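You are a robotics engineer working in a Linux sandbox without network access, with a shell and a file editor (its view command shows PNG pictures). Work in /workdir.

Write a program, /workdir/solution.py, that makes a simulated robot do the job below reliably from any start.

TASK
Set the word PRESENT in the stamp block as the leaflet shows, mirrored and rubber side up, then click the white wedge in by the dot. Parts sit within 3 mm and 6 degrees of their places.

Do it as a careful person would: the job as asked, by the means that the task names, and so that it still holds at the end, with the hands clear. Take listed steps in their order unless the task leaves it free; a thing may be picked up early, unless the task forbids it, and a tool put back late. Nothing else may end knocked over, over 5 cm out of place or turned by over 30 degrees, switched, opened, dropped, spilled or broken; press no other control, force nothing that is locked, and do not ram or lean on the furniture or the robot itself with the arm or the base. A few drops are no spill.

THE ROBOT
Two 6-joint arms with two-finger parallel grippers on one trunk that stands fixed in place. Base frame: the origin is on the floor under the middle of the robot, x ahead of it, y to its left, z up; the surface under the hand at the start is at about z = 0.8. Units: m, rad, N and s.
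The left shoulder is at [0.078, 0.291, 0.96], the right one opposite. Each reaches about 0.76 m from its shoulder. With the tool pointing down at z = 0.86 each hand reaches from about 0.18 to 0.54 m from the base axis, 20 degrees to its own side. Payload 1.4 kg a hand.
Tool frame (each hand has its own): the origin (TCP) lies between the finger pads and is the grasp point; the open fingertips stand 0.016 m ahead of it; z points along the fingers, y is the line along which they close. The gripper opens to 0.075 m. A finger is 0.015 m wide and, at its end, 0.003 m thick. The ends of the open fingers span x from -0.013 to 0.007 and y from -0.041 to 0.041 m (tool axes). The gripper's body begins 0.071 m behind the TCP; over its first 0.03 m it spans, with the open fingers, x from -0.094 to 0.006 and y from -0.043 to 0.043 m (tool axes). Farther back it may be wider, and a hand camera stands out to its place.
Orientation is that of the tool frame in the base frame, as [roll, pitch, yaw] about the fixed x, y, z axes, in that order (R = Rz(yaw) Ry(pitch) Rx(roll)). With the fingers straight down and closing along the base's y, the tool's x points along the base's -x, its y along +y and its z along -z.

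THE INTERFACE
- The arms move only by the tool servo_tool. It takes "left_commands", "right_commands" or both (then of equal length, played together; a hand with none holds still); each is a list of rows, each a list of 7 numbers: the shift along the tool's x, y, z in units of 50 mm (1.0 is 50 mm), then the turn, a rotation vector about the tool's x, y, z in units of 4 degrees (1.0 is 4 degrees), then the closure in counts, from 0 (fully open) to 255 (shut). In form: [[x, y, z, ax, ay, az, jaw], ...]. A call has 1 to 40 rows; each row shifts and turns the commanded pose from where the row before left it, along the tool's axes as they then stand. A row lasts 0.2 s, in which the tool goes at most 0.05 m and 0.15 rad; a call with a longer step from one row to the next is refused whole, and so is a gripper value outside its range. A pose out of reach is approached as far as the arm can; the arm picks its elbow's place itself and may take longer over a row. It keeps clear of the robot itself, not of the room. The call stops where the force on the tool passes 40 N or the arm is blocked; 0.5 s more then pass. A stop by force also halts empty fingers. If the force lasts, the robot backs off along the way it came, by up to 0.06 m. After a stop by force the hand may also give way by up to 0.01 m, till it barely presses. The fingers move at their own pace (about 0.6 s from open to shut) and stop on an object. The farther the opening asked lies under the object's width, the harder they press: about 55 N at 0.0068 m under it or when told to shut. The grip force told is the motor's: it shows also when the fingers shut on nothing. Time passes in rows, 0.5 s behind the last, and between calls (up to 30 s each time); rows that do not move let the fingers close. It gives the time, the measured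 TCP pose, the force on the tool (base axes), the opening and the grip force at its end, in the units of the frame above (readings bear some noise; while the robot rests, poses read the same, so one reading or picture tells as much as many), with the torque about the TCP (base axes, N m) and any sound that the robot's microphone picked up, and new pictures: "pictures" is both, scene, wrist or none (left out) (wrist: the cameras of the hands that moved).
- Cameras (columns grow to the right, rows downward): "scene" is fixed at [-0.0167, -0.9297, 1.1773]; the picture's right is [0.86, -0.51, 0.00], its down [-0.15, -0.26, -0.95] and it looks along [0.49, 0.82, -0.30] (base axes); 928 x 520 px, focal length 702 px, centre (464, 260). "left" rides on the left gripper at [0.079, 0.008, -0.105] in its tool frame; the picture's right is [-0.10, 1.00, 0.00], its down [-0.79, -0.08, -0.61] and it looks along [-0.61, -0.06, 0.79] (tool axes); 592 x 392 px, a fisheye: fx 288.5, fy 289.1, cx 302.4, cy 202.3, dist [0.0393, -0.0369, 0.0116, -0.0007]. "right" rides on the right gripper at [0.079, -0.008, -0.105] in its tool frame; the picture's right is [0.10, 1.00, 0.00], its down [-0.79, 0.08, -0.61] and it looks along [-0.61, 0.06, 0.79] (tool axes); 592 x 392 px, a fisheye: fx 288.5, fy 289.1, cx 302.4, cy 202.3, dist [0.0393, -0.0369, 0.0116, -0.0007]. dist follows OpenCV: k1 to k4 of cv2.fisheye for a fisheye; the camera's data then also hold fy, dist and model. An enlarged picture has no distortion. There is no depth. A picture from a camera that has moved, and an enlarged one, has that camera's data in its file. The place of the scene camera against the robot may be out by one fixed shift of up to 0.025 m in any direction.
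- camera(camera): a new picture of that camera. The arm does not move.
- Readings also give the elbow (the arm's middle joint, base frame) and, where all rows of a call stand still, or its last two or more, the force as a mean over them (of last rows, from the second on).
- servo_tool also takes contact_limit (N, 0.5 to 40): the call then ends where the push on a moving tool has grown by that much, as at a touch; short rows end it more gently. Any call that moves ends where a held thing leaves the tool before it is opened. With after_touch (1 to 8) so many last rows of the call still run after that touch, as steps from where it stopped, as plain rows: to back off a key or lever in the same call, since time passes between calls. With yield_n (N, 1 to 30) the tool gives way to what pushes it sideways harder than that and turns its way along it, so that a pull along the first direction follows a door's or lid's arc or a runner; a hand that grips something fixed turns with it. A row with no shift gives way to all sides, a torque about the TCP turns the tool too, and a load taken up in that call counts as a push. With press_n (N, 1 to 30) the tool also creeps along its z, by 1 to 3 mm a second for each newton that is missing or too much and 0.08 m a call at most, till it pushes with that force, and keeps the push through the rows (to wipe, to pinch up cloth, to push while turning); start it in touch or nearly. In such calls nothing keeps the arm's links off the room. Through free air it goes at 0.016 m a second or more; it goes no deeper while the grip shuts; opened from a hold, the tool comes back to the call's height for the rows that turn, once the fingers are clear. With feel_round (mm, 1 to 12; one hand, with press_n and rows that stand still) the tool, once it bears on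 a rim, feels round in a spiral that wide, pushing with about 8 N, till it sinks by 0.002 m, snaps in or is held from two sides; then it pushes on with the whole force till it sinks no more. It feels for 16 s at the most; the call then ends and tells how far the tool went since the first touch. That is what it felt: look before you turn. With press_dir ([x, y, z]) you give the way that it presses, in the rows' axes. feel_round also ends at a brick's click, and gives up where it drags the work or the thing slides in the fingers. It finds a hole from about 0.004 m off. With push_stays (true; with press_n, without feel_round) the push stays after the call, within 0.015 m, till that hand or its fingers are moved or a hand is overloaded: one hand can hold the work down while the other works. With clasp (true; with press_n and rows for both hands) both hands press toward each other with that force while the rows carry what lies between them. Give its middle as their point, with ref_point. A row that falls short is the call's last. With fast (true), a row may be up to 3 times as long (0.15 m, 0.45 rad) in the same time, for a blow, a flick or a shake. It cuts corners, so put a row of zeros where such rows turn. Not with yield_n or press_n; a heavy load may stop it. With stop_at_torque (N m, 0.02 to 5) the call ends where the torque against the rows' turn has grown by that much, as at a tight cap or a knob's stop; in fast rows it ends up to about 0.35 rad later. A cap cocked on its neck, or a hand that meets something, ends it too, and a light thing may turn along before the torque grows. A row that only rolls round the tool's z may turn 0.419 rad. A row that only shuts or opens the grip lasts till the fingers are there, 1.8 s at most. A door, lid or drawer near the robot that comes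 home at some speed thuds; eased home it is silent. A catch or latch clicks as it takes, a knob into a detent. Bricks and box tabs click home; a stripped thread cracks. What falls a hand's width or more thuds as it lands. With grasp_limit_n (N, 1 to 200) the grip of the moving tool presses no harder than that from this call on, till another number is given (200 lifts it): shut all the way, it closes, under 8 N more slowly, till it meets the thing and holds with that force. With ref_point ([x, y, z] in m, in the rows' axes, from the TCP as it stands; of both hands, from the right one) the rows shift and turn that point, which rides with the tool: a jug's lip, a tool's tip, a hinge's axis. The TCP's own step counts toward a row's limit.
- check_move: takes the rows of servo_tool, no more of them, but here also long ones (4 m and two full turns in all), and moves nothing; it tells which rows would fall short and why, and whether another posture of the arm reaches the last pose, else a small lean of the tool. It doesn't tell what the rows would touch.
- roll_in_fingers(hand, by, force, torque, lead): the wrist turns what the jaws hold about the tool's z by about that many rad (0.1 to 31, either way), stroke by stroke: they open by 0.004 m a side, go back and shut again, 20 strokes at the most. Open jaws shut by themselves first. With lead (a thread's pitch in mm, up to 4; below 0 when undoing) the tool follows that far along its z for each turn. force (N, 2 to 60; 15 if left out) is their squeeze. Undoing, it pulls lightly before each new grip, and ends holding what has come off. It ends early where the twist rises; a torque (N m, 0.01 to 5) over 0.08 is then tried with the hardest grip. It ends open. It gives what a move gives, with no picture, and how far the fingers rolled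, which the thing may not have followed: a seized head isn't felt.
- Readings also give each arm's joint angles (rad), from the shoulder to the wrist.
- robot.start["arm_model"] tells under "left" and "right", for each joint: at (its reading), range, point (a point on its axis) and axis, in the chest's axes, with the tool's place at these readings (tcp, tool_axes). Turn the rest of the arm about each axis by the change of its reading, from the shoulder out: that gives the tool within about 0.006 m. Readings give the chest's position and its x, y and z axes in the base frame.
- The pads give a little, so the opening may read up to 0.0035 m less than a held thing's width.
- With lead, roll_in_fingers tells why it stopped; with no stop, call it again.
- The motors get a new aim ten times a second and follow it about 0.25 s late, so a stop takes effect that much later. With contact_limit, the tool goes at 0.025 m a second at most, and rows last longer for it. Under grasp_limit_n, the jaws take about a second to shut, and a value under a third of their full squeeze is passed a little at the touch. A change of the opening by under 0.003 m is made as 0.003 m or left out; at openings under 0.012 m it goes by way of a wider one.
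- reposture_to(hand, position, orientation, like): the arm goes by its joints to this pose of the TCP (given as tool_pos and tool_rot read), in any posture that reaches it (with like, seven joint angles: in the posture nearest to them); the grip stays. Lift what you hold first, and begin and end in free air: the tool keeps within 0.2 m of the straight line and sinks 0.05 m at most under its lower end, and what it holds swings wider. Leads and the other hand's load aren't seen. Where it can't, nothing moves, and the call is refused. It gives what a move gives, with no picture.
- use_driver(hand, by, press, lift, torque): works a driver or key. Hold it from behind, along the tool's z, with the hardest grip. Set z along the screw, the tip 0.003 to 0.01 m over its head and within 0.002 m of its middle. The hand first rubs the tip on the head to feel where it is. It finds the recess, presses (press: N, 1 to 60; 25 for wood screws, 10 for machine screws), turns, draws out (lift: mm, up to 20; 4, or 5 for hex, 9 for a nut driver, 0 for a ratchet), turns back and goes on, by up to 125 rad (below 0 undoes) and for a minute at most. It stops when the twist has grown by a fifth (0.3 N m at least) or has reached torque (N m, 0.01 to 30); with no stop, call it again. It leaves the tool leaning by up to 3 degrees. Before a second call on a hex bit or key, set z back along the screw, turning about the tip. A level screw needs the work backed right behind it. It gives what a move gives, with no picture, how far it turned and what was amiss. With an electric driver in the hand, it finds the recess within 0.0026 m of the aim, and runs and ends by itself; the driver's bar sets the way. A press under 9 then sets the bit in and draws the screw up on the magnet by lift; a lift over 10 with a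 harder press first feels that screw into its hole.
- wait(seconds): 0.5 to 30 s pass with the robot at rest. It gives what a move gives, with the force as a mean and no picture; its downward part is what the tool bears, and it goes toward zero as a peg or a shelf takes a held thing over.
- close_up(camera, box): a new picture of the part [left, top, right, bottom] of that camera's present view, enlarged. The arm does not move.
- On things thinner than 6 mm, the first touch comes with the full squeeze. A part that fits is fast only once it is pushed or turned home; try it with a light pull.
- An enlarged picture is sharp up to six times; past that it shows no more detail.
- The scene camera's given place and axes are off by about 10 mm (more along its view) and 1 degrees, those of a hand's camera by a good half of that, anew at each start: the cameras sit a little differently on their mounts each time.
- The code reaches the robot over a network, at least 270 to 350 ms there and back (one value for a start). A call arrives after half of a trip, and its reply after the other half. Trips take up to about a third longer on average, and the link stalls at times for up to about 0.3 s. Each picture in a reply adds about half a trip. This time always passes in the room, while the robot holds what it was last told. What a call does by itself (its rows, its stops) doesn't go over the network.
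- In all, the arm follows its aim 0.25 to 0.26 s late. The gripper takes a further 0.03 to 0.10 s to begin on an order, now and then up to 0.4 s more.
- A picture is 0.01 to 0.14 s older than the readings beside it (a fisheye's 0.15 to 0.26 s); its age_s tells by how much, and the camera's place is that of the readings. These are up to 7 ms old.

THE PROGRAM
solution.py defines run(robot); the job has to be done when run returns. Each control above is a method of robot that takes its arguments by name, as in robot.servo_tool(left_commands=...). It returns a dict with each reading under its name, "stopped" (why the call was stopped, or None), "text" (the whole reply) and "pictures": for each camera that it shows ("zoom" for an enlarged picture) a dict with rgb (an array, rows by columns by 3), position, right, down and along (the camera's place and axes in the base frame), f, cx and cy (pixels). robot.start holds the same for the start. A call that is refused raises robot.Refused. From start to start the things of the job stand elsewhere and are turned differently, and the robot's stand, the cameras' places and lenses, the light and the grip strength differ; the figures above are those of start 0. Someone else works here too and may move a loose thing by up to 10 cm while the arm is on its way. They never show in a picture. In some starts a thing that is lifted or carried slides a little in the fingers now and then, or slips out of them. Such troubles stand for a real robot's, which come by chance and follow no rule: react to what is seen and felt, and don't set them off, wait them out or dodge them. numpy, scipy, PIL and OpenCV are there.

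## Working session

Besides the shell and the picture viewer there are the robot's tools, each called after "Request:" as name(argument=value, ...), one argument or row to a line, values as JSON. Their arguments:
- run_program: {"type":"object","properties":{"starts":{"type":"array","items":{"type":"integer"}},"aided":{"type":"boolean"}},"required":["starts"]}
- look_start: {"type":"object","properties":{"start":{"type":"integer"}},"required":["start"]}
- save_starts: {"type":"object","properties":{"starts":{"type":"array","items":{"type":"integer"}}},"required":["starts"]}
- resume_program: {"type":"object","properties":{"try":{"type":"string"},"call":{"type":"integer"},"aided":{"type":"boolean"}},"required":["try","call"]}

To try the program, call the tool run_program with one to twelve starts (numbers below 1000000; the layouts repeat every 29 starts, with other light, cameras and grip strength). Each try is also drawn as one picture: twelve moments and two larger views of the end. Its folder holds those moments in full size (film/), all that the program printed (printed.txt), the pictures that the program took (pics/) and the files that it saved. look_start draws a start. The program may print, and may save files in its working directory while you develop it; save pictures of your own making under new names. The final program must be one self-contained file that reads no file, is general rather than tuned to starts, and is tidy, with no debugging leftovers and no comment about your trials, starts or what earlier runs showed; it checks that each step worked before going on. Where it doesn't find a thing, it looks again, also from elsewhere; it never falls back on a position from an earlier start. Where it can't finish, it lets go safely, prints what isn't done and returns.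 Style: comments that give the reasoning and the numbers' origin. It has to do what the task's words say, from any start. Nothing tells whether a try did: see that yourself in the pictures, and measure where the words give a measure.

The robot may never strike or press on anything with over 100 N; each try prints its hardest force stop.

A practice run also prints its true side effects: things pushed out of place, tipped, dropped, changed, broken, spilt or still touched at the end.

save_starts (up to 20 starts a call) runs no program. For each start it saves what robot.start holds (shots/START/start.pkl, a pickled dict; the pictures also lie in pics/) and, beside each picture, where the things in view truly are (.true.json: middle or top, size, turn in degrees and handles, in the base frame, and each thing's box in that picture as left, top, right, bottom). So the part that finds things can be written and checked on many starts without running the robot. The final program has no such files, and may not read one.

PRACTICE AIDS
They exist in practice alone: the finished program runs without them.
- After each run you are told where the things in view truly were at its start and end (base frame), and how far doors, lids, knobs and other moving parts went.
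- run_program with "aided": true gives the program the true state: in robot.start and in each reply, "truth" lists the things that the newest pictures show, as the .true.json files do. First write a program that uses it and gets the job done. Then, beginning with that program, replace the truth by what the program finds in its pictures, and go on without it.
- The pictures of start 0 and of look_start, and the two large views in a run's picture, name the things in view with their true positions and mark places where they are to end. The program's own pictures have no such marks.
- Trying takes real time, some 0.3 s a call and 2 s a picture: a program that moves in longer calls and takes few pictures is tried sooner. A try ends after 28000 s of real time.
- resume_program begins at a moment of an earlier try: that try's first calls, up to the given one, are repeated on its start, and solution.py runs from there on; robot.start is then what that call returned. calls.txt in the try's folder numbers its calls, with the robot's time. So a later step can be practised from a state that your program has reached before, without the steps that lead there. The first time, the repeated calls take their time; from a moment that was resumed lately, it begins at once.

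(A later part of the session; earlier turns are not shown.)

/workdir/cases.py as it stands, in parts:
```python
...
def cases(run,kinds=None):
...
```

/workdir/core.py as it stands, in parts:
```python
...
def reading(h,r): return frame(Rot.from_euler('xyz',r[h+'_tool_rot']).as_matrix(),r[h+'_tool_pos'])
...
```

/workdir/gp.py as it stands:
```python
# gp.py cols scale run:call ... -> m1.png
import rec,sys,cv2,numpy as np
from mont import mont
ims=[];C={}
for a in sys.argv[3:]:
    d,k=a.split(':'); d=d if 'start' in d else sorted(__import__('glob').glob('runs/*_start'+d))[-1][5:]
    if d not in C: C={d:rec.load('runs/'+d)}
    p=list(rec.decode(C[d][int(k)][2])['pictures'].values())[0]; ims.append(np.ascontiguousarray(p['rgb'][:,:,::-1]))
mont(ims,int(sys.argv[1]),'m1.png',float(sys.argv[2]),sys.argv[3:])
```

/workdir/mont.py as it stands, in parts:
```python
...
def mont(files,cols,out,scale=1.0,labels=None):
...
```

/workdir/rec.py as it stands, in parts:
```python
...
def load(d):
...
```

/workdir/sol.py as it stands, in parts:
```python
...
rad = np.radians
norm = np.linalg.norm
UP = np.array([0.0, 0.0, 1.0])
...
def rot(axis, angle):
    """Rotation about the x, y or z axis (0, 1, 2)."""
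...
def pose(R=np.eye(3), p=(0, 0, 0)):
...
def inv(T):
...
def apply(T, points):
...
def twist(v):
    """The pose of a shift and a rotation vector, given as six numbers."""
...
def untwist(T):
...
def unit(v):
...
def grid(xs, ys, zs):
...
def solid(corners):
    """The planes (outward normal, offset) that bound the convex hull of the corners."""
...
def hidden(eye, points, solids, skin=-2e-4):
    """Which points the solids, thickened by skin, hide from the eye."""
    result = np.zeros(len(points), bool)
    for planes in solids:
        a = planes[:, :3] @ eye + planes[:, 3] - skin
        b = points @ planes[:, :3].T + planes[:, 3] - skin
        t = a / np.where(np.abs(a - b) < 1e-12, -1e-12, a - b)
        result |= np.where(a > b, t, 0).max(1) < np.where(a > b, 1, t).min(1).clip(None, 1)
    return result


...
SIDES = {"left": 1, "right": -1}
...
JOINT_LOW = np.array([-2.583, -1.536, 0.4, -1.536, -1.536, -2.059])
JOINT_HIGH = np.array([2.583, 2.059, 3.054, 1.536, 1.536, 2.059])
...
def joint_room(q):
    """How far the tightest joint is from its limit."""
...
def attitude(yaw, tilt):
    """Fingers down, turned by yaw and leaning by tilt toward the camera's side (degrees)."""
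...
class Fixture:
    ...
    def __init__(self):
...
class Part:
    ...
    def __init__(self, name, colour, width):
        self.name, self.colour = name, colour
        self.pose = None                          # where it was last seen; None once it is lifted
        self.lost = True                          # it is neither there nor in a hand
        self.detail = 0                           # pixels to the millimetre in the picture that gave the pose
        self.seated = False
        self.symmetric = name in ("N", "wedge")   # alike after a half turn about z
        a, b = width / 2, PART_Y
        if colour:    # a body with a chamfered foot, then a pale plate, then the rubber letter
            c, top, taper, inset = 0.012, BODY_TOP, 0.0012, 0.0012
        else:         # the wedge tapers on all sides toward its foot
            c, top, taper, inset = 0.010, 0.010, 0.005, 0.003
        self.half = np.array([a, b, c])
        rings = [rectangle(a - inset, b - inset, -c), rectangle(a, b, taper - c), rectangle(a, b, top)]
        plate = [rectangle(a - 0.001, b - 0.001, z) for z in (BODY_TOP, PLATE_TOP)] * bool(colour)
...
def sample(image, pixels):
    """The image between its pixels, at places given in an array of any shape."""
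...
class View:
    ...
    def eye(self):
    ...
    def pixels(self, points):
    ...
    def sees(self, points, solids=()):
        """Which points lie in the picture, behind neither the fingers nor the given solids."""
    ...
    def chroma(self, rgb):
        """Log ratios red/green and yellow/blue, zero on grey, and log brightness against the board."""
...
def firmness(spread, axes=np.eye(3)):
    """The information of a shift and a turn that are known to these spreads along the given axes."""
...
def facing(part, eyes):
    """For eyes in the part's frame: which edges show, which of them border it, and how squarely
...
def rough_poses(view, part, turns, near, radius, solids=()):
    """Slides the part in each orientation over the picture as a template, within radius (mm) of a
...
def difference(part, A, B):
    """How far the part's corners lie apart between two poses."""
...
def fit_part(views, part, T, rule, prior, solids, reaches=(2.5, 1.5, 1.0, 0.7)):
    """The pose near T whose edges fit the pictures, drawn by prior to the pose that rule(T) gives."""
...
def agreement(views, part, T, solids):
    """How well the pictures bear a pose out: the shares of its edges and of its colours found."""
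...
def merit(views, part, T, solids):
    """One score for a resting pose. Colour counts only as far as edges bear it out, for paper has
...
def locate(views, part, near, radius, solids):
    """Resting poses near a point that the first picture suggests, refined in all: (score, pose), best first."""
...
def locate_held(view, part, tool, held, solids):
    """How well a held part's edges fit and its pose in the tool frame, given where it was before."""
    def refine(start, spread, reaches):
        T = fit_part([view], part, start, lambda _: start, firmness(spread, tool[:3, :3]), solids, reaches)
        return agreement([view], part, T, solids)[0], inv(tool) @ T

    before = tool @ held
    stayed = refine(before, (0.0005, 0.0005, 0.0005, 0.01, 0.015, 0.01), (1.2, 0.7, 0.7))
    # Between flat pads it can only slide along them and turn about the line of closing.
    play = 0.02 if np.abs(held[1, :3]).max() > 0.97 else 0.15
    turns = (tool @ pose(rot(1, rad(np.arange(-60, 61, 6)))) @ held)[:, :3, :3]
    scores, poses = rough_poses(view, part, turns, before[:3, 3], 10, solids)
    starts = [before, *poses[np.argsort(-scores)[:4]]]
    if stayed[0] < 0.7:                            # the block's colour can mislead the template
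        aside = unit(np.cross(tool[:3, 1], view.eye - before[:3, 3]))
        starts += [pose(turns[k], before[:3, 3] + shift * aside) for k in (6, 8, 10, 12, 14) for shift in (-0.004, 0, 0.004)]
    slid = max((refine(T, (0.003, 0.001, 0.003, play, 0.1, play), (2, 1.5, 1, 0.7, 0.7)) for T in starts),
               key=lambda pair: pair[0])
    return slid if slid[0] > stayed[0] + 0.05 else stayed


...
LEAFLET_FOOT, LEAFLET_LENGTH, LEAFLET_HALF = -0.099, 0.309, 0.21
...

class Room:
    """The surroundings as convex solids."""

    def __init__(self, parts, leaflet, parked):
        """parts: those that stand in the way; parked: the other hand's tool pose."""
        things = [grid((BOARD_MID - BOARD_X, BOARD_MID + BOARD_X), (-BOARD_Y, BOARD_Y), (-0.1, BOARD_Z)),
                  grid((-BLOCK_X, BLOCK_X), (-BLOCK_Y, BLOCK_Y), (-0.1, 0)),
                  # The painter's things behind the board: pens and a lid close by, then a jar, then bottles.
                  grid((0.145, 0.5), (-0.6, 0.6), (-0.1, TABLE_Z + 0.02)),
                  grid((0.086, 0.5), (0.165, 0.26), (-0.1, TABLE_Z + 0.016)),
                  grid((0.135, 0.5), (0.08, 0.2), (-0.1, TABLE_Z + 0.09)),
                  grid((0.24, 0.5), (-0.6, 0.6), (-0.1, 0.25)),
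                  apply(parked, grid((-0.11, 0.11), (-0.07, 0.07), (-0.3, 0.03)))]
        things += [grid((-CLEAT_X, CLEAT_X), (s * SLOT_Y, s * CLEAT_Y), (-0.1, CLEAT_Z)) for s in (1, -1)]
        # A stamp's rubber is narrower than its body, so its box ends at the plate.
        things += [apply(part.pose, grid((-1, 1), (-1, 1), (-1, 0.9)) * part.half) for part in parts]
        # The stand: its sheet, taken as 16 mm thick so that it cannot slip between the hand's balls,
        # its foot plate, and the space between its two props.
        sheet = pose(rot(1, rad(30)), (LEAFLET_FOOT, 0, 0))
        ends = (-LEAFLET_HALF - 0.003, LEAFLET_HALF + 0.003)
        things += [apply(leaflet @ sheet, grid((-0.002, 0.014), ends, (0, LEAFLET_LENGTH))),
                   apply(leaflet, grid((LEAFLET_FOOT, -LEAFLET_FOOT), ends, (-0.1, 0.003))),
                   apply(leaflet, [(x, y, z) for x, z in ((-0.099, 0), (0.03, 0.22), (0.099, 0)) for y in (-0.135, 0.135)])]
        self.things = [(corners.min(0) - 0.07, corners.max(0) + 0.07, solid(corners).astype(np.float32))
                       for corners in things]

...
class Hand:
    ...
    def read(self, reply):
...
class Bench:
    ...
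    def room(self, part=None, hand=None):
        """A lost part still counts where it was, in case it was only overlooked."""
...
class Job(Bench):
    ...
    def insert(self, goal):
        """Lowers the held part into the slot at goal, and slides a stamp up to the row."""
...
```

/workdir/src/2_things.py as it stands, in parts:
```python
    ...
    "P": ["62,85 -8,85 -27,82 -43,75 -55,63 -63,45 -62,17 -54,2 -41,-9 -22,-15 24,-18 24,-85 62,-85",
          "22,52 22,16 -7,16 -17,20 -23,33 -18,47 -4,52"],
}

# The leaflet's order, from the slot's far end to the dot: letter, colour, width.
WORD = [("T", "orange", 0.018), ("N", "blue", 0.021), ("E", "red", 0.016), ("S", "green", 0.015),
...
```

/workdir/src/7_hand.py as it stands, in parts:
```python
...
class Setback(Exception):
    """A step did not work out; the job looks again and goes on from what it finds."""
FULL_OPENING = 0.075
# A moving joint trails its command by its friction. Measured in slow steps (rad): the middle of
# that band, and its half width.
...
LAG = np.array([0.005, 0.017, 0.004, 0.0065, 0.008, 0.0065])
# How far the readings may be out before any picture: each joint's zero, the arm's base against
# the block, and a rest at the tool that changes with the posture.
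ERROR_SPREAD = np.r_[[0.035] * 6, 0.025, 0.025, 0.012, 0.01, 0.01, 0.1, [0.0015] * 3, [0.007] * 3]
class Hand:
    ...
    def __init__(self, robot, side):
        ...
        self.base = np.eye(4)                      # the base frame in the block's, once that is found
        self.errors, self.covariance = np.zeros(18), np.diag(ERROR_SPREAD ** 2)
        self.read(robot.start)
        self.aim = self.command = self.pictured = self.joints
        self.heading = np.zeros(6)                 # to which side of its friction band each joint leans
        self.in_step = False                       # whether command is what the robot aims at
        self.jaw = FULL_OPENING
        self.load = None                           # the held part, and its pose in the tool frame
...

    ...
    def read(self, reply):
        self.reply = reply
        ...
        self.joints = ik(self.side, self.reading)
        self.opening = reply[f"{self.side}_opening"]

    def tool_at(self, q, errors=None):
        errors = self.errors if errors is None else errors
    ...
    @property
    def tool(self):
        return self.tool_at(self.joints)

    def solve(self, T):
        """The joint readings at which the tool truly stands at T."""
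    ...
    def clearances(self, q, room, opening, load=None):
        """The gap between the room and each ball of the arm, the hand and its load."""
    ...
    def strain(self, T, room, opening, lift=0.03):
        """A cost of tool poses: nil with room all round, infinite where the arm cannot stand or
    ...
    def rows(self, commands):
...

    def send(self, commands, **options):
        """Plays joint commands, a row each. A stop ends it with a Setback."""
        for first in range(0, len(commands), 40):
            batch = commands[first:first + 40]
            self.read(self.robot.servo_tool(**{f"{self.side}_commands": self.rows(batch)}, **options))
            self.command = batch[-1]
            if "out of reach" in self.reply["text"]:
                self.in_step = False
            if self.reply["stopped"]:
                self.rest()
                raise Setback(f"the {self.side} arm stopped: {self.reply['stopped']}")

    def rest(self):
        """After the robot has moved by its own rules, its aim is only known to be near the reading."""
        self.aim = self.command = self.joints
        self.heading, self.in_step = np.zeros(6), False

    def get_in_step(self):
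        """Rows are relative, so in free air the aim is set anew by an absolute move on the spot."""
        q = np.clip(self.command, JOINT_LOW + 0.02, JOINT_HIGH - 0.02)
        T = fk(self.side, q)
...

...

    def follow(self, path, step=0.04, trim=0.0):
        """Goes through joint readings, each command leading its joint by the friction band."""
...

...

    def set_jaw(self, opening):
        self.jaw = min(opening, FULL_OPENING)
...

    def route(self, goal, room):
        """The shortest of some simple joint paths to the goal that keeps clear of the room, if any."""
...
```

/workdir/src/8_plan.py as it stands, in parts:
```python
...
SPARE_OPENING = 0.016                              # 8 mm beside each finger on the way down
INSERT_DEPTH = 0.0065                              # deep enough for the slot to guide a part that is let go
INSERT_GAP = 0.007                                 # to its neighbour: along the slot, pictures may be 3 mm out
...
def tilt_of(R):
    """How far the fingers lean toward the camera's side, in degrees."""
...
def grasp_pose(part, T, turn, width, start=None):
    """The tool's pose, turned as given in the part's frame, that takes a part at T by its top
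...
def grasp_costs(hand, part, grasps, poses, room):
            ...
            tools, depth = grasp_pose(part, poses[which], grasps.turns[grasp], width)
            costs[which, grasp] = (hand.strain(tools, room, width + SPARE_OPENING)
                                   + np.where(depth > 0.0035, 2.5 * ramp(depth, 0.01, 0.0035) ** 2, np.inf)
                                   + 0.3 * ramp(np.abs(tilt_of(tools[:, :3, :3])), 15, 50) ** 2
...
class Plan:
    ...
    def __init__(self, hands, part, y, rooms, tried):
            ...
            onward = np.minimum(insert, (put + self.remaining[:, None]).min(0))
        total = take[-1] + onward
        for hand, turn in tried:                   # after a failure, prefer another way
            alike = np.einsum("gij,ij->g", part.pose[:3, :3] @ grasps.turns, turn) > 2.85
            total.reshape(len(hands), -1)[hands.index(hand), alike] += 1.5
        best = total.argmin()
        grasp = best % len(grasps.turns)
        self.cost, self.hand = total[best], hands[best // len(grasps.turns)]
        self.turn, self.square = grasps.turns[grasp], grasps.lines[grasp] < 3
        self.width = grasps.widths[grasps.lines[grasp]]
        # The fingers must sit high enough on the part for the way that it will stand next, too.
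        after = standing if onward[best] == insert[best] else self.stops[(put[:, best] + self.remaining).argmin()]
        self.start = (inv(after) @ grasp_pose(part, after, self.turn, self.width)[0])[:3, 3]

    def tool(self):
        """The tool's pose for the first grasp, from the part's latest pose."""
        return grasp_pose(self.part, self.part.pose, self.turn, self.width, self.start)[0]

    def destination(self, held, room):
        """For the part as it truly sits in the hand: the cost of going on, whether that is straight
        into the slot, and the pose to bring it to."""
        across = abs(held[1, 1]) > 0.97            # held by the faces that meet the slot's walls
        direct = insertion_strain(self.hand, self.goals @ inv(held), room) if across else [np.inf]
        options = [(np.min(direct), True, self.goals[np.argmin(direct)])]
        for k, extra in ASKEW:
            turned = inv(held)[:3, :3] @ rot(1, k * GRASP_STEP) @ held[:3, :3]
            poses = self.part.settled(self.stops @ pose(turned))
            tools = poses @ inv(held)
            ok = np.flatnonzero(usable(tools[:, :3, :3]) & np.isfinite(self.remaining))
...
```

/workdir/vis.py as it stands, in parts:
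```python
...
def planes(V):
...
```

```bash
cd /workdir && python3 - <<'EOF'
import re
def sub(f,a,b,n=1):
    s=open(f).read(); assert s.count(a)==n,(f,a,s.count(a)); open(f,'w').write(s.replace(a,b))
# ---- geometry: many eyes
sub('src/0_head.py','''    """Which points the solids, thickened by skin, hide from the eye."""''','''    """Which points the solids, thickened by skin, hide from the eye (or each from its own eye)."""''')
sub('src/0_head.py','a = planes[:, :3] @ eye + planes[:, 3] - skin','a = eye @ planes[:, :3].T + planes[:, 3] - skin')
# ---- things
sub('src/2_things.py','''        self.seated = False
''','''        self.lifted = self.seated = False
''')
# ---- held part: margin
sub('src/4_find.py','''    return slid if slid[0] > stayed[0] + 0.05 else stayed''','''    # In the shadow over the slot a false pose can gain a few hundredths; a true slip gains far more.
    return slid if slid[0] > stayed[0] + 0.1 else stayed


def locate_near(view, part, T, solids):
    """Score and pose of a part that still lies as in T, but may seem shifted by the arm's error.
    It is not put back on the ground: from a flat angle that would magnify the error."""
    shifted = rough_poses(view, part, T[None, :3, :3], T[:3, 3], 8, solids)[1][0]
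    prior = firmness((0.0015, 0.0015, 0.0015, 0.02, 0.02, 0.08))
    poses = [fit_part([view], part, start, lambda _: start, prior, solids) for start in (T, shifted)]
    return max(((merit([view], part, A, solids), A) for A in poses), key=lambda pair: pair[0])''')
# ---- room
sub('src/6_room.py','''    def __init__(self, parts, leaflet, parked):
        """parts: those that stand in the way; parked: the other hand's tool pose."""''','''    def __init__(self, parts, leaflet, base, parked):
        """parts: those that stand in the way; base: the robot's; parked: the other hand's tool pose."""''')
sub('src/6_room.py','''                  apply(parked, grid((-0.11, 0.11), (-0.07, 0.07), (-0.3, 0.03)))]''','''                  apply(base, grid((0, 0.17), (-0.46, 0.46), (0.8, 0.9))),       # the beam that bears the arms
                  apply(parked, grid((-0.11, 0.11), (-0.07, 0.07), (-0.3, 0.03)))]''')
sub('src/6_room.py','''        # The stand: its sheet, taken as 16 mm thick so that it cannot slip between the hand's balls,
        # its foot plate, and the space between its two props.
        sheet = pose(rot(1, rad(30)), (LEAFLET_FOOT, 0, 0))
        ends = (-LEAFLET_HALF - 0.003, LEAFLET_HALF + 0.003)
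        things += [apply(leaflet @ sheet, grid((-0.002, 0.014), ends, (0, LEAFLET_LENGTH))),
                   apply(leaflet, grid((LEAFLET_FOOT, -LEAFLET_FOOT), ends, (-0.1, 0.003))),
                   apply(leaflet, [(x, y, z) for x, z in ((-0.099, 0), (0.03, 0.22), (0.099, 0)) for y in (-0.135, 0.135)])]
''','''        # The stand: its sheet, its foot plate, and the space between its two props.
        things += [sheet_corners(leaflet),
                   apply(leaflet, grid((LEAFLET_FOOT, -LEAFLET_FOOT), (-LEAFLET_HALF, LEAFLET_HALF), (-0.1, 0.003))),
                   apply(leaflet, [(x, y, z) for x, z in ((-0.099, 0), (0.03, 0.22), (0.099, 0)) for y in (-0.135, 0.135)])]
        self.sheet = solid(sheet_corners(leaflet))
''')
sub('src/6_room.py','''class Room:''','''def sheet_corners(leaflet):
    """The leaflet's sheet, taken as 14 mm thick so that it cannot slip between the hand's balls."""
    corners = grid((-0.006, 0.008), (-LEAFLET_HALF - 0.003, LEAFLET_HALF + 0.003), (0, LEAFLET_LENGTH))
    return apply(leaflet @ pose(rot(1, rad(30)), (LEAFLET_FOOT, 0, 0)), corners)


class Room:''')
EOF
cat > x2.py <<'EOF'
# check_place with locate_near on recorded cases
import sys,cases,numpy as np
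from sol import *
np.set_printoptions(precision=1,suppress=True,linewidth=200)
E=[]
for s in (0,1,2,5,12,18,20,21):
    for c in cases.cases('010_start%d'%s,('check_place',)):
        if c['truth'] is None: continue
        p=c['part']; V=c['view']; sc,T=locate_near(V,p,c['prior'],c['solids'])
        t=c['truth']['c']; seen=V.sees(apply(c['prior'],p.skin),c['solids']).mean()
        e0,e1,e2=[(A[:3,3]-t)*1e3 for A in (c['prior'],c['T'],T)]
        E.append((norm(e0),norm(e1),norm(e2),sc))
        if sc<.62 or norm(e2)>2.5: print(s,c['n'],p.name,'%.2f seen %.2f'%(sc,seen),e0,e1,e2,'d %.1f'%(difference(p,T,c['prior'])*1e3))
E=np.array(E); print(len(E)); np.set_printoptions(precision=2); print(np.percentile(E,[5,25,50,75,95],axis=0))
EOF
python3 build.py && python3 x2.py
```

```text
1 188 S 0.93 seen 1.00 [-0.4 -1.7  0.2] [-1.  -2.7  0.3] [-1.  -2.7  1. ] d 1.4
1 395 wedge 0.70 seen 0.67 [ 3.5 -1.4  0.2] [ 0.6 -0.   0.3] [ 2.9 -0.7  1.1] d 1.4
2 117 N 0.59 seen 1.00 [-0.4 -0.2  1. ] [-0.7  0.1 -0.1] [-0.7 -0.1  0.5] d 0.7
2 121 N 0.25 seen 1.00 [-0.7  0.1 -0.1] [ 0.2  0.7 -0. ] [ 0.1  0.8 -0.1] d 1.2
2 221 N 0.45 seen 1.00 [-0.3  0.1  0.9] [-0.5  0.  -0. ] [-0.4 -0.1  0.5] d 0.5
2 229 N 0.10 seen 1.00 [ 0.3  1.2 -0.6] [-1.2  1.   1.5] [-1.7  0.5 -1.2] d 2.2
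2 246 N 0.39 seen 1.00 [-0.1 -0.   1.1] [-0.4  0.  -0.1] [-0.4 -0.2  0.6] d 0.6
5 778 wedge 0.61 seen 0.88 [ 1.4 -0.  -0.2] [0.2 1.4 1.4] [2.7 0.3 0.8] d 1.8
12 252 R 0.88 seen 1.00 [0.4 1.9 0.3] [2.3 1.5 0.6] [1.9 1.7 0.7] d 1.8
12 256 R 0.87 seen 1.00 [2.3 1.5 0.6] [2.3 1.6 0.7] [2.1 1.7 0.8] d 0.4
12 269 R 0.89 seen 1.00 [0.7 1.7 0.3] [2.2 1.4 0.7] [1.8 1.6 0.8] d 1.4
12 273 R 0.88 seen 1.00 [2.2 1.4 0.7] [2.2 1.6 0.8] [2.  1.6 0.8] d 0.4
12 320 R 0.77 seen 1.00 [0.8 1.2 0.4] [3.2 2.6 0.1] [2.7 2.6 0.2] d 2.5
12 403 R 0.78 seen 0.99 [1.1 1.1 0.4] [2.7 2.  0.5] [2.3 2.  0.6] d 1.7
18 51 T 0.85 seen 1.00 [1.  0.2 0. ] [ 3.8 -0.7  0.6] [ 1.8 -0.7  2.1] d 2.6
123
[[0.28 0.33 0.42 0.67]
 [0.57 0.73 0.77 0.82]
 [0.92 1.01 1.1  0.88]
 [1.34 1.62 1.78 0.9 ]
 [2.34 2.87 2.78 0.93]]
```

```bash
cd /workdir && cat > x3.py <<'EOF'
import sys,cases,numpy as np,collections
from sol import *
np.set_printoptions(precision=2,suppress=True,linewidth=200)
R=collections.defaultdict(list)
for s in (1,5,12,21):
    for c in cases.cases('010_start%d'%s,('inspect',)):
        if c['truth'] is None or norm(c['truth']['c']-c['T'][:3,3])>.005: continue
        p=c['part']; V=c['view']
        if len(R[p.name,p.name])>=5: continue
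        for q in cases.PARTS.values():
            R[p.name,q.name].append(locate([V],q,c['T'][:3,3],8,c['solids'])[0][0])
names=[q.name for q in cases.PARTS.values()]
print('true\\model',names)
for a in names:
    if R[a,a]: print(a,len(R[a,a]),'min own %.2f'%min(R[a,a]),np.array([max(R[a,b]) for b in names]),'least margin %.2f'%min(min(np.array(R[a,a])-R[a,b]) for b in names if b!=a))
EOF
time python3 x3.py
```

```text
true\model ['T', 'N', 'E', 'S', 'R', 'P', 'wedge', 'L', 'A']
T 5 min own 0.81 [0.9  0.3  0.3  0.23 0.26 0.29 0.65 0.12 0.12] least margin 0.17
N 5 min own 0.80 [0.32 0.84 0.31 0.25 0.34 0.31 0.49 0.12 0.13] least margin 0.30
E 5 min own 0.89 [0.32 0.32 0.93 0.29 0.31 0.43 0.59 0.33 0.12] least margin 0.30
S 5 min own 0.78 [0.27 0.27 0.32 0.89 0.3  0.33 0.62 0.12 0.12] least margin 0.24
R 5 min own 0.84 [0.54 0.39 0.54 0.34 0.92 0.44 0.63 0.22 0.12] least margin 0.20
P 5 min own 0.75 [0.34 0.38 0.4  0.27 0.36 0.88 0.61 0.12 0.12] least margin 0.27
wedge 5 min own 0.72 [0.26 0.26 0.32 0.24 0.25 0.25 0.85 0.12 0.12] least margin 0.45/workdir/sol.py:589: RuntimeWarning: invalid value encountered in divide
  (project(part.spots), part.shows, square / square.sum(1, keepdims=True) * (1 if part.colour else 0.3))]

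real	1m55.318s
user	1m51.872s
sys	0m3.469s
```

```bash
cd /workdir && sed -i 's|square / square.sum(1, keepdims=True) \* (1|square / (square.sum(1, keepdims=True) + 1e-9) * (1|' src/4_find.py && python3 build.py && cat > x4.py <<'EOF'
import sys,cases,numpy as np,collections
from sol import *
np.set_printoptions(precision=2,suppress=True,linewidth=200)
W=cases.PARTS[None]; F=[];Tr=[]
for s in (0,1,2,5,12,18,20,21):
    for c in cases.cases('010_start%d'%s,('inspect','check_place','check_seat')):
        if c['truth'] is None or norm(c['truth']['c']-c['T'][:3,3])>.005: continue
        p=c['part']; V=c['view']
        if p is W: Tr.append(agreement([V],W,c['T'],c['solids'])); continue
        if c['kind']!='inspect': continue
        sc,T=locate([V],W,c['T'][:3,3],8,c['solids'])[0]
        if sc>.55: F.append(agreement([V],W,T,c['solids']))
print('true',np.array(Tr).T); print('false',np.array(F).T)
EOF
time python3 x4.py; grep -h "adopt wedge" runs/010*/log.txt | cut -c1-130
```

```text
true [[0.87 0.77 0.69 0.57 0.65 0.85 0.73 0.82 0.61 0.65 0.5  0.75 0.67 0.76 0.78 0.73 0.88 0.81]
 [0.83 0.85 0.8  0.68 0.79 0.83 0.81 0.8  0.71 0.81 0.81 0.84 0.84 0.81 0.56 0.81 0.8  0.74]]
false [[0.55 0.56 0.62 0.61 0.54 0.58 0.55 0.48 0.55 0.54 0.53 0.57 0.61 0.62 0.68 0.55 0.78 0.56 0.62 0.52 0.53 0.6  0.58 0.59 0.54 0.54 0.55 0.62 0.59 0.59 0.54 0.63 0.63 0.62]
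 [0.63 0.75 0.71 0.71 0.68 0.74 0.68 0.67 0.74 0.74 0.74 0.73 0.64 0.71 0.61 0.81 0.66 0.74 0.59 0.8  0.73 0.64 0.68 0.66 0.65 0.63 0.67 0.66 0.66 0.64 0.63 0.65 0.64 0.7 ]]
[15 20]   adopt wedge 0.59 (43.4 -121.5 -17.0) yaw 143 tilt 90 ERR [-0.6 -0.5 -0. ] dyaw -55 ttilt 90
[14 22]   adopt wedge 0.67 (-86.6 191.9 -13.0) yaw -168 tilt 90 ERR [-178.6  336.9   10. ] dyaw -166 ttilt 180
[382 538]   adopt wedge 0.81 (92.4 -146.3 -23.0) yaw 178 tilt 180 ERR [ 0.4 -1.3  0. ] dyaw -180 ttilt 180
[14 23]   adopt wedge 0.64 (-89.9 186.8 -14.0) yaw -76 tilt 0 ERR [-152.9  300.8    3. ] dyaw -38 ttilt 90
[14 20]   adopt wedge 0.69 (70.7 -98.3 -17.0) yaw 92 tilt 90 ERR [ 0.7  0.7 -0. ] dyaw 107 ttilt 90
[14 20]   adopt wedge 0.59 (-86.2 189.0 -14.0) yaw 12 tilt 0 ERR [-170.2  335.     6. ] dyaw 14 ttilt 104
[14 25]   adopt wedge 0.58 (-87.0 190.1 -13.0) yaw -168 tilt 90 ERR [-138.   295.1    4. ] dyaw -155 ttilt 90
[14 25]   adopt wedge 0.63 (-89.9 186.8 -14.0) yaw -77 tilt 0 ERR [-172.9  315.8    7. ] dyaw -83 ttilt 90
[14 20]   adopt wedge 0.60 (58.3 -89.8 -17.0) yaw -165 tilt 90 ERR [ 3.3 -1.8 -0. ] dyaw -90 ttilt 90
real	0m34.741s
user	0m34.283s
sys	0m0.545s
```

```bash
cd /workdir && cat > x5.py <<'EOF'
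import sys,cases,numpy as np,collections
from sol import *
np.set_printoptions(precision=2,suppress=True,linewidth=250)
W=cases.PARTS[None]; F=[];Tr=[]
def feat(V,T,solids):
    _,border,square=facing(W,apply(inv(T),[V.eye])[0]); P=apply(T,W.spots); w=square*V.sees(P,solids); w/=w.sum()+1e-9
    ch,b=V.chroma(sample(V.rgb,V.pixels(P))); s=norm(ch,axis=1)
    return [(b<-.9)@w,(b<-1.1)@w,(s>.5)@w,((s>.5)|(b<-1.0))@w]
for s in (0,1,2,5,12,18,20,21):
    for c in cases.cases('010_start%d'%s,('inspect','check_place','check_seat')):
        if c['truth'] is None or norm(c['truth']['c']-c['T'][:3,3])>.005: continue
        p=c['part']; V=c['view']
        if p is W: Tr.append(feat(V,c['T'],c['solids'])); continue
        if c['kind']!='inspect': continue
        sc,T=locate([V],W,c['T'][:3,3],8,c['solids'])[0]
        if sc>.55: F.append(feat(V,T,c['solids']))
print('true\n',np.array(Tr).T); print('false\n',np.array(F).T)
EOF
python3 x5.py; grep -l tops.pkl *.py; python3 gp.py 4 0.8 1:14 12:14 20:14 21:14
```

```text
true
 [[0.   0.   0.   0.21 0.   0.   0.   0.   0.09 0.   0.   0.   0.   0.   0.   0.   0.01 0.02]
 [0.   0.   0.   0.   0.   0.   0.   0.   0.09 0.   0.   0.   0.   0.   0.   0.   0.   0.01]
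 [0.   0.   0.   0.   0.   0.   0.   0.   0.04 0.   0.   0.   0.   0.   0.   0.   0.   0.  ]
 [0.   0.   0.   0.02 0.   0.   0.   0.   0.09 0.   0.   0.   0.   0.   0.   0.   0.01 0.02]]
false
 [[0.17 0.   0.34 0.15 0.18 0.   0.05 0.   0.   0.   0.17 0.   0.6  0.5  0.42 0.   0.04 0.26 0.5  0.06 0.19 0.33 0.28 0.28 0.28 0.18 0.28 0.56 0.37 0.34 0.24 0.53 0.56 0.52]
 [0.   0.   0.   0.   0.   0.   0.   0.   0.   0.   0.   0.   0.   0.   0.01 0.   0.   0.   0.   0.   0.12 0.   0.   0.05 0.12 0.   0.11 0.05 0.06 0.   0.   0.   0.1  0.  ]
 [0.02 0.   0.   0.   0.   0.   0.   0.01 0.   0.   0.   0.   0.   0.   0.   0.   0.   0.   0.   0.   0.   0.   0.   0.   0.01 0.01 0.01 0.01 0.   0.   0.   0.01 0.01 0.01]
 [0.02 0.   0.02 0.04 0.   0.   0.   0.01 0.   0.   0.   0.   0.5  0.19 0.42 0.   0.   0.   0.11 0.   0.12 0.15 0.18 0.26 0.28 0.01 0.28 0.25 0.3  0.27 0.06 0.3  0.3  0.15]]
t10.py
t9.py
```

View /workdir/m1.png

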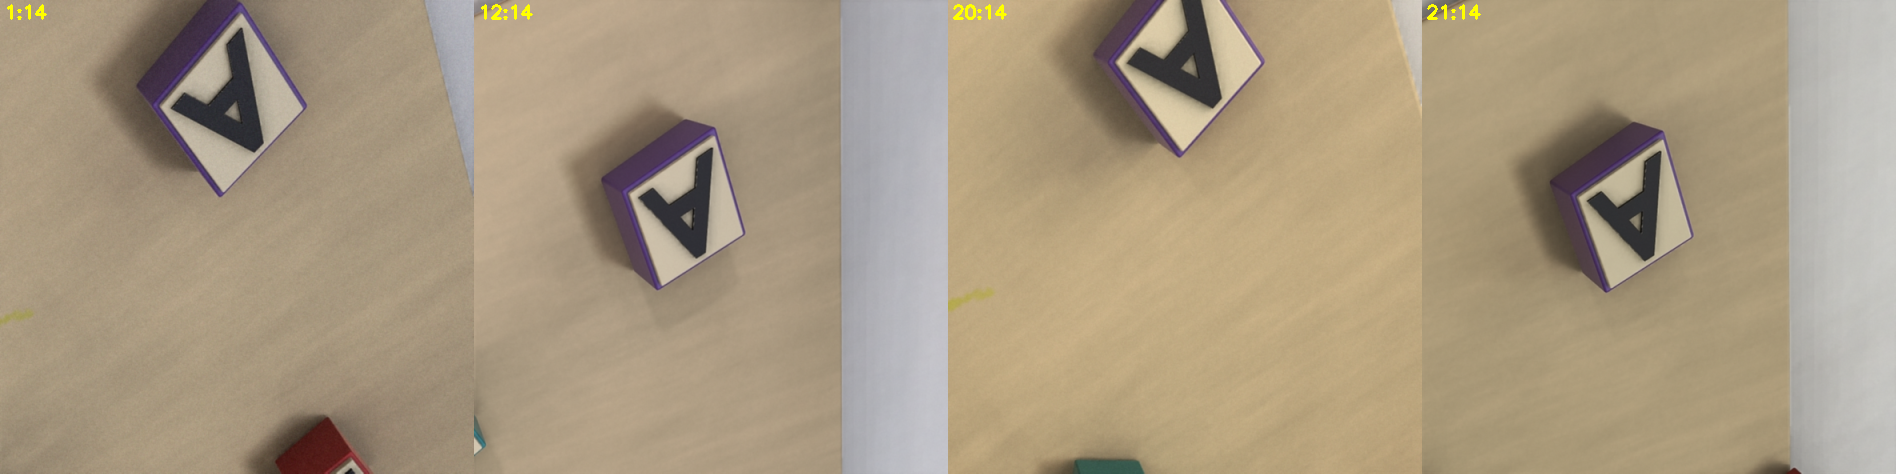

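```bash
cd /workdir && cat t9.py | head -40; python3 -c "
import pickle; d=pickle.load(open('tops.pkl','rb')); print(type(d), {k:(len(v) if isinstance(v,list) else getattr(v,'shape',None)) for k,v in d.items()})"
```

```text
from data import *; from vis import *; from mont import mont; import pickle
fits=pickle.load(open('fits.pkl','rb')); F={(f['s'],f['i']):f for f in fits}
def model(w):
    a,b=w/2,.011
    parts=[('top',outline(rect(-a+.0002,a-.0002,-b+.0002,b-.0002,.0088),.002)),('foot',outline(rect(-a,a,-b,b,-.0108),.002)),('plate',outline(rect(-a+.001,a-.001,-b+.001,b-.001,.0105),.002))]+[('side',segment((x,y,-.0108),(x,y,.009),.002)) for x in (a,-a) for y in (b,-b)]
    P=np.vstack([p[1][0] for p in parts]); D=np.vstack([p[1][1] for p in parts]); K=np.concatenate([[p[0]]*len(p[1][0]) for p in parts])
    return P,D,K,[planes(corners((-a+.0002,a-.0002),(-b+.0002,b-.0002),(-.012,.0088))),planes(corners((-a+.001,a-.001),(-b+.001,b-.001),(0,.0105)))]
tops={};ims=[];acc={};out=[]
for s in STARTS:
  for v in views(s):
    t=v['part']
    if not t or t['tilt'] or 'wedge' in t['name']: continue
    f=F[s,v['i']-2]; cam=Cam(v['p']); X=X0=f['X']@inv(f['F'])@frame(rot(2,rad(t['yaw'])),t['centre']); P,D,K,S=model(t['size'][0]); h=v['h']
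    hand=moved(inv(mount(h)),finger_solids(f['r'][h+'_opening'],.005)); I=np.sqrt(cv2.GaussianBlur(cam.rgb,(0,0),1.2).astype(np.float32)+4)
    L=logs(cv2.GaussianBlur(cam.rgb,(0,0),1.2)); L-=L.mean(2,keepdims=True)
    for reach in (14,10,6,4,3,3):
        u,n=normals(cam,X,P,D); ok=~hidden(inv(X)[:3,3],P,S)&~hidden(np.zeros(3),apply(X,P),hand)&inside(cam,u,4)
        q=np.arange(-reach-1,reach+1.1,.5); pr=profile(I,u[ok],n[ok],q); resp=np.linalg.norm(pr[:,2:]-pr[:,:-2],axis=-1); d,st=peak(resp,q[1:-1],reach*.7)
        J=np.einsum('kij,ij->ik',cam.pix(apply(X@STEPS,P[ok]))-u[ok],n[ok])*1e5
        x,H=irls(J,d,np.clip(st/.3,0,1)**2*.3,reach/3,np.diag(1/np.array([.002,.002,.001,.006,.006,.02])**2),untwist(inv(X)@X0)); X=X@twist(x)
    r=d-J@x; p=P[ok]; ow=np.where(np.abs(p[:,:2])>[t['size'][0]/2-.00101,.00999],np.sign(p[:,:2]),0)
    a=np.einsum('ij,ij->i',cam.pix(apply(X,p+np.c_[ow,0*r]*1e-4))-cam.pix(apply(X,p)),n[ok])*10; b=J[:,2]*1e-3
    for row in zip(K[ok],a,b,r): acc.setdefault(row[0],[]).append(row[1:])
    out.append((s,v['i'],X))
    yy,xx=np.mgrid[.012:-.012:-.00005,-.012:.012:.00005]; Q=np.stack([xx,yy,0*xx+.012],-1).reshape(-1,3)
    e=inv(X)[:3,3]
    if not hidden(np.zeros(3),apply(X,Q[::997]),hand).any(): tops.setdefault(t['name'].split()[0],[]).append((e[2]/np.linalg.norm(e),sample(cam.rgb,cam.pix(apply(X,Q))).reshape(480,480,3)))
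from scipy.optimize import least_squares
for k,v in acc.items():
    v=np.array(v); s=least_squares(lambda x:v[:,:2]@x-v[:,2],[0,0],loss='cauchy',f_scale=1); print(k,len(v),'out %.2f up %.2f'%tuple(s.x),'mad %.2f'%np.median(np.abs(s.fun)))
pickle.dump(tops,open('tops.pkl','wb')); lab=[]
for k,v in tops.items():
    if k in('pink','purple'): continue
    v.sort(key=lambda a:-a[0])
    for a in v[:3]: ims.append(a[1][:,:,::-1]); lab.append('%s %.2f'%(k,a[0]))
mont(ims,6,'m1.png',.6,lab)
<class 'dict'> {'yellow': 5, 'teal': 5, 'pink': 4, 'orange': 5, 'purple': 4, 'blue': 2, 'red': 5, 'green': 1}
```

```bash
cd /workdir && python3 - <<'EOF'
import pickle,cv2,numpy as np
from mont import mont
d=pickle.load(open('tops.pkl','rb')); ims=[];lab=[]
for k in('pink','purple'):
    for a in sorted(d[k],key=lambda a:-a[0])[:3]:
        im=a[1].astype(np.uint8)[:,:,::-1].copy(); g=cv2.GaussianBlur(im.astype(np.float32).max(2),(0,0),2)
        m=(g<(np.percentile(g[80:400,140:340],10)+np.percentile(g[80:400,140:340],90))/2).astype(np.uint8); m[:50]=0;m[430:]=0; w=115 if k=='pink' else 175; m[:,:240-w]=0; m[:,240+w:]=0
        cs,_=cv2.findContours(m,cv2.RETR_CCOMP,cv2.CHAIN_APPROX_NONE)
        for c in cs:
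            if cv2.contourArea(c)>500:
                p=cv2.approxPolyDP(c,7,True)[:,0]; cv2.polylines(im,[p],True,(0,255,0)); print(k,'%.2f'%a[0],' '.join('%d,%d'%((x-240)/2,(240-y)/2) for x,y in p))
        ims.append(im); lab.append(k)
mont(ims,6,'m1.png',.6,lab)
EOF
```

```text
pink 0.92 46,85 17,85 13,79 13,-52 -48,-55 -50,-89 47,-86
pink 0.84 48,86 18,87 10,81 10,-51 -51,-56 -52,-88 48,-85
pink 0.76 45,87 7,89 6,-44 -57,-49 -57,-80 -49,-86 48,-85
purple 0.96 -5,88 -74,-86 -43,-87 -21,-42 26,-41 33,-47 50,-86 82,-87 14,88
purple 0.96 6,17 14,-3 1,-3 -3,4
purple 0.95 -8,84 -79,-86 -47,-85 -27,-43 7,-41 24,-43 43,-87 74,-87 74,-76 13,81
purple 0.95 -1,16 7,-5 -9,-4
purple 0.84 -8,87 -77,-82 -40,-85 -18,-40 28,-42 47,-83 82,-85 20,83
```

View /workdir/m1.png

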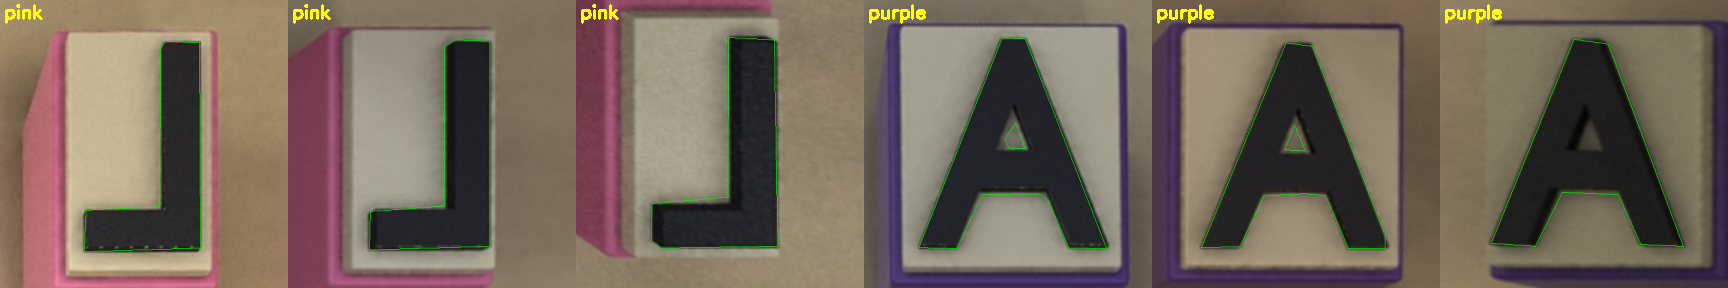

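```bash
cd /workdir && python3 - <<'EOF'
def sub(f,a,b,n=1):
    s=open(f).read(); assert s.count(a)==n,(f,a,s.count(a)); open(f,'w').write(s.replace(a,b))
def between(f,a,b,new):
    s=open(f).read(); i=s.index(a); j=s.index(b,i) if b else len(s); open(f,'w').write(s[:i]+new+s[j:])
sub('src/2_things.py','''          "22,52 22,16 -7,16 -17,20 -23,33 -18,47 -4,52"],
''','''          "22,52 22,16 -7,16 -17,20 -23,33 -18,47 -4,52"],
    "L": ["14,85 47,85 47,-85 -48,-85 -48,-53 14,-53"],
    "A": ["-10,85 10,85 78,-85 46,-85 27,-41 -27,-41 -46,-85 -78,-85", "0,32 13,-6 -13,-6"],
''')
sub('src/4_find.py','square / (square.sum(1, keepdims=True) + 1e-9) * (1','square / square.sum(1, keepdims=True) * (1')
H='src/7_hand.py'
between(H,'# A moving joint trails','# How far the readings','''# A moving joint trails its command by its friction: this far (rad), as measured in slow steps.
LAG = np.array([0.0045, 0.016, 0.009, 0.0095, 0.01, 0.0068])
''')
sub(H,'''        self.aim = self.command = self.pictured = self.joints
        self.heading = np.zeros(6)                 # to which side of its friction band each joint leans
''','''        self.command = self.pictured = self.joints
        self.sag = np.zeros(6)                     # the middle of each joint's friction band
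        self.heading = np.zeros(6)                 # to which side of that band each joint leans
''')
sub(H,'''        self.errors, self.covariance = np.zeros(18), np.diag(ERROR_SPREAD ** 2)
        self.read''','''        self.errors, self.covariance = np.zeros(18), np.diag(ERROR_SPREAD ** 2)
        self.clicked = False
        self.read''')
sub(H,'''        self.opening = reply[f"{self.side}_opening"]
''','''        self.opening = reply[f"{self.side}_opening"]
        self.clicked |= any(sound in str(reply.get("heard")) for sound in ("snap", "click"))
''')
between(H,'    def send(self','    def get_in_step','''    def send(self, commands, **options):
        """Plays joint commands, a row each. A stop ends it with a Setback."""
        for first in range(0, len(commands), 40):
            batch = commands[first:first + 40]
            try:
                self.read(self.robot.servo_tool(**{f"{self.side}_commands": self.rows(batch)}, **options))
            except self.robot.Refused as refusal:
                raise Setback(f"a move was refused: {refusal}") from None
            self.command = batch[-1]
            if "out of reach" in self.reply["text"]:
                self.in_step = False
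            if self.reply["stopped"]:
                self.rest()
                raise Setback(f"the {self.side} arm stopped: {self.reply['stopped']}")

    def rest(self):
        """After the robot has moved by its own rules, its aim is only known to be near the reading."""
        self.command, self.heading, self.in_step = self.joints, np.zeros(6), False

''')
between(H,'    def follow(self','    def set_jaw','''    def follow(self, path, step=0.04, free=True):
        """Goes through joint readings, each command leading its joint by the friction band. A move
        in free air also shows where the middle of that band lies."""
        commands, start, expected = [self.command], self.joints, self.joints
        for q in path:
            self.heading = np.clip(self.heading + (q - start) / 0.0015, -1, 1)
            command = np.clip(q + self.sag + LAG * self.heading, JOINT_LOW + 0.015, JOINT_HIGH - 0.015)
            if len(commands) > 1 and step > 0.02:  # the arm trails by a row, and would cut the corner
                commands.append(commands[-1])
            commands.extend(self.between(commands[-1], command, step))
            start, expected = q, np.clip(expected, command - self.sag - LAG, command - self.sag + LAG)
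        self.send(commands[1:])
        log("  follow", ((self.joints - expected) * 1e3).round(), (self.sag * 1e3).round(), free, self.in_step)
        if free and self.in_step:                  # each landing scatters, so it is believed only a little
            self.sag += 0.15 * (expected - self.joints).clip(-0.015, 0.015)

    def straight(self, T, step=0.012, free=True):
        """Moves the tool along a line to T, which has to lie close by."""
        start = self.tool
        move = untwist(inv(start) @ T)
        shares = np.linspace(0, 1, int(norm(move[:3]) / 0.012) + 2)[1:]
        path = self.solve(start @ twist(shares[:, None] * move))
        if joint_room(path).min() < -0.1 or norm(move[3:]) > rad(35):
            raise Setback("a pose is out of reach")
        self.follow(path, step, free)

    def settle(self, T, tolerance, free=True):
        """Corrects until the fingertips are within tolerance (x, y, z) of their place at T.
        Each move lands up to 2 mm off by chance, so a third correction would be no better."""
        for _ in range(2):
            miss = (self.tool - T)[:3] @ [0, 0, 0.012, 1]
            log("  settle", (miss * 1e3).round(1))
            if (np.abs(miss) > tolerance).any():
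                self.straight(T, free=free)

    def way_out(self, T, height, room, opening):
        """The shift that lifts the tool from T by height, within the plane between the fingers:
        upright if there is room, else aslant, as under the leaning leaflet."""
        upward = UP - T[:3, 1] * T[2, 1]
        upward = upward / upward[2] if upward[2] > 0.5 else UP
        shifts = height * (upward + np.outer((0, 0.35, -0.35, 0.7, -0.7), unit(np.cross(T[:3, 1], UP))))
        q = self.solve(pose(p=shifts[:, None] * np.linspace(0, 1, 5)[:, None]) @ T)
        gaps = self.clearances(q.reshape(-1, 6), room, opening, self.load).reshape(len(shifts), 5, -1)
        lack = (np.minimum(gaps[:, :1], 0.01) - gaps).max((1, 2))      # of 1 cm, or of what there is at T
        return shifts[(lack + 0.001 * np.array([0, 1, 1, 2, 2]) + 0.1 * (-joint_room(q).min(1)).clip(0)).argmin()]

    def rise(self, height, room):
        """Lifts the hand, as far as the joints allow."""
        shift = self.way_out(self.tool, height, room, self.opening)
        path = self.solve(pose(p=np.linspace(0, 1, 5)[1:, None] * shift) @ self.tool)
        path = path[path[:, 2] > 0.3]
        if len(path):
            self.follow(np.clip(path, JOINT_LOW + 0.02, JOINT_HIGH - 0.02), 0.015)

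''')
between(H,'    def route(self',None,'''    def route(self, goal, room, opening, margin):
        """The shortest of some simple joint paths to the goal that keeps this far from the room, if any."""
        start, s = self.joints, SIDES[self.side]

        def shifted(q, shift):
            moved = self.solve(pose(p=shift) @ self.tool_at(q))
            return np.clip(moved if moved[2] > 0.3 else q, JOINT_LOW + 0.03, JOINT_HIGH - 0.03)

        def keeps_clear(a, b):
            key = a.tobytes() + b.tobytes()
            if key not in known:
                qs = np.vstack([a, self.between(a, b, 0.012)])
                tools, needed = self.tool_at(qs)[:, :3, 3], margin
                for place, there in ends:          # near the ends, no more room is asked than there is
                    needed = np.minimum(needed, there - 0.003 + margin * norm(tools - place, axis=1)[:, None] / 0.075)
                known[key] = (self.clearances(qs, room, opening, self.load) > needed).all()
            return known[key]

        known = {}
        ends = [(self.tool_at(q)[:3, 3], self.clearances(q, room, opening, self.load)) for q in (start, goal)]
        # An end is left or reached from above, along the leaflet's slope, or from beside the leaflet.
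        shifts = [0.03 * UP, 0.07 * UP, 0.12 * UP, (0.025, 0, 0.04), (0, 0.04, 0.005), (0.01, 0.08, 0.03), (-0.05, 0.02, 0.02)]
        exits, entries = ([[]] + [[q] for q in (shifted(end, shift) for shift in shifts) if keeps_clear(end, q)]
                          for end in (start, goal))
        middles = self.solve(pose(attitude(-25 * s, np.array([15, 25, 25, 25])),
                                  [(-0.1, 0.06 * s, 0.12), (-0.08, 0, 0.16), (-0.15, 0.02 * s, 0.2), (-0.04, -0.05 * s, 0.12)]))
        middles = [[]] + [[q] for q in middles if joint_room(q) > 0.03] + [[shifted((start + goal) / 2, 0.06 * UP)], [self.home]]
        paths = [[start] + out + middle + into + [goal] for out, middle, into in product(exits, middles, entries)]
        for path in sorted(paths, key=lambda path: norm(np.diff(path, axis=0), axis=1).sum()):
            if all(map(keeps_clear, path, path[1:])):
                return path[1:]
        return None

    def travel(self, goal, room):
        """Goes to the goal with 15 mm to spare all round or, failing that, slowly with 6."""
        if not self.in_step:
            self.get_in_step()
        for margin, step in ((0.015, 0.04), (0.006, 0.021)):
            path = self.route(goal, room, self.opening if self.load else self.jaw, margin)
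            if path:
                return self.follow(path, step)
        raise Setback(f"the {self.side} arm has no free way")
''')
P='src/8_plan.py'
sub(P,'INSERT_DEPTH = 0.0065 ','INSERT_DEPTH = 0.007  ')
sub(P,'''            costs[which, grasp] = (hand.strain(tools, room, width + SPARE_OPENING)
''','''            blind = hidden((tools @ hand.mount)[:, :3, 3], poses[which, :3, 3], [room.sheet], 0.004)
            costs[which, grasp] = (hand.strain(tools, room, width + SPARE_OPENING) + 1.5 * blind
''')
between(P,'        total = take[-1] + onward','    def tool(self)','''        total = take[-1] + onward

        def alike(hand, R, angle):
            cosine = (np.einsum("gij,ij->g", part.pose[:3, :3] @ grasps.turns, R) - 1) / 2
            return np.concatenate([(cosine > np.cos(rad(angle))) & (other is hand) for other in hands])

        for hand, R in tried:                      # after a failure, prefer another way
            total[alike(hand, R, 22)] += 1.5
        for _ in range(20):                        # the cheapest grasp to which a way leads
            best = total.argmin()
            if not np.isfinite(total[best]):
                break
            which, grasp = divmod(best, len(grasps.turns))
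            self.hand, self.turn, self.square = hands[which], grasps.turns[grasp], grasps.lines[grasp] < 3
            self.width = grasps.widths[grasps.lines[grasp]]
            # The fingers must sit high enough on the part for the way that it will stand next, too.
            after = standing if onward[best] == insert[best] else self.stops[(put[:, best] + self.remaining).argmin()]
            self.start = (inv(after) @ grasp_pose(part, after, self.turn, self.width)[0])[:3, 3]
            hand, opening = self.hand, self.width + SPARE_OPENING
            self.approach = hand.way_out(self.tool(), 0.03, rooms[which], opening)
            if hand.route(hand.solve(pose(p=self.approach) @ self.tool()), rooms[which], opening, 0.006):
                log("plan", part.name, "%.2f" % total[best], hand.side, self.turn[:, 1], "tilt %.0f" % tilt_of(self.tool()[:3, :3]), self.approach * 1e3)
                return
            total[alike(hand, self.tool()[:3, :3], 12)] = np.inf
        raise Setback(f"no grasp reaches the {part.name}")

''')
EOF
```

```text
(no output)
```

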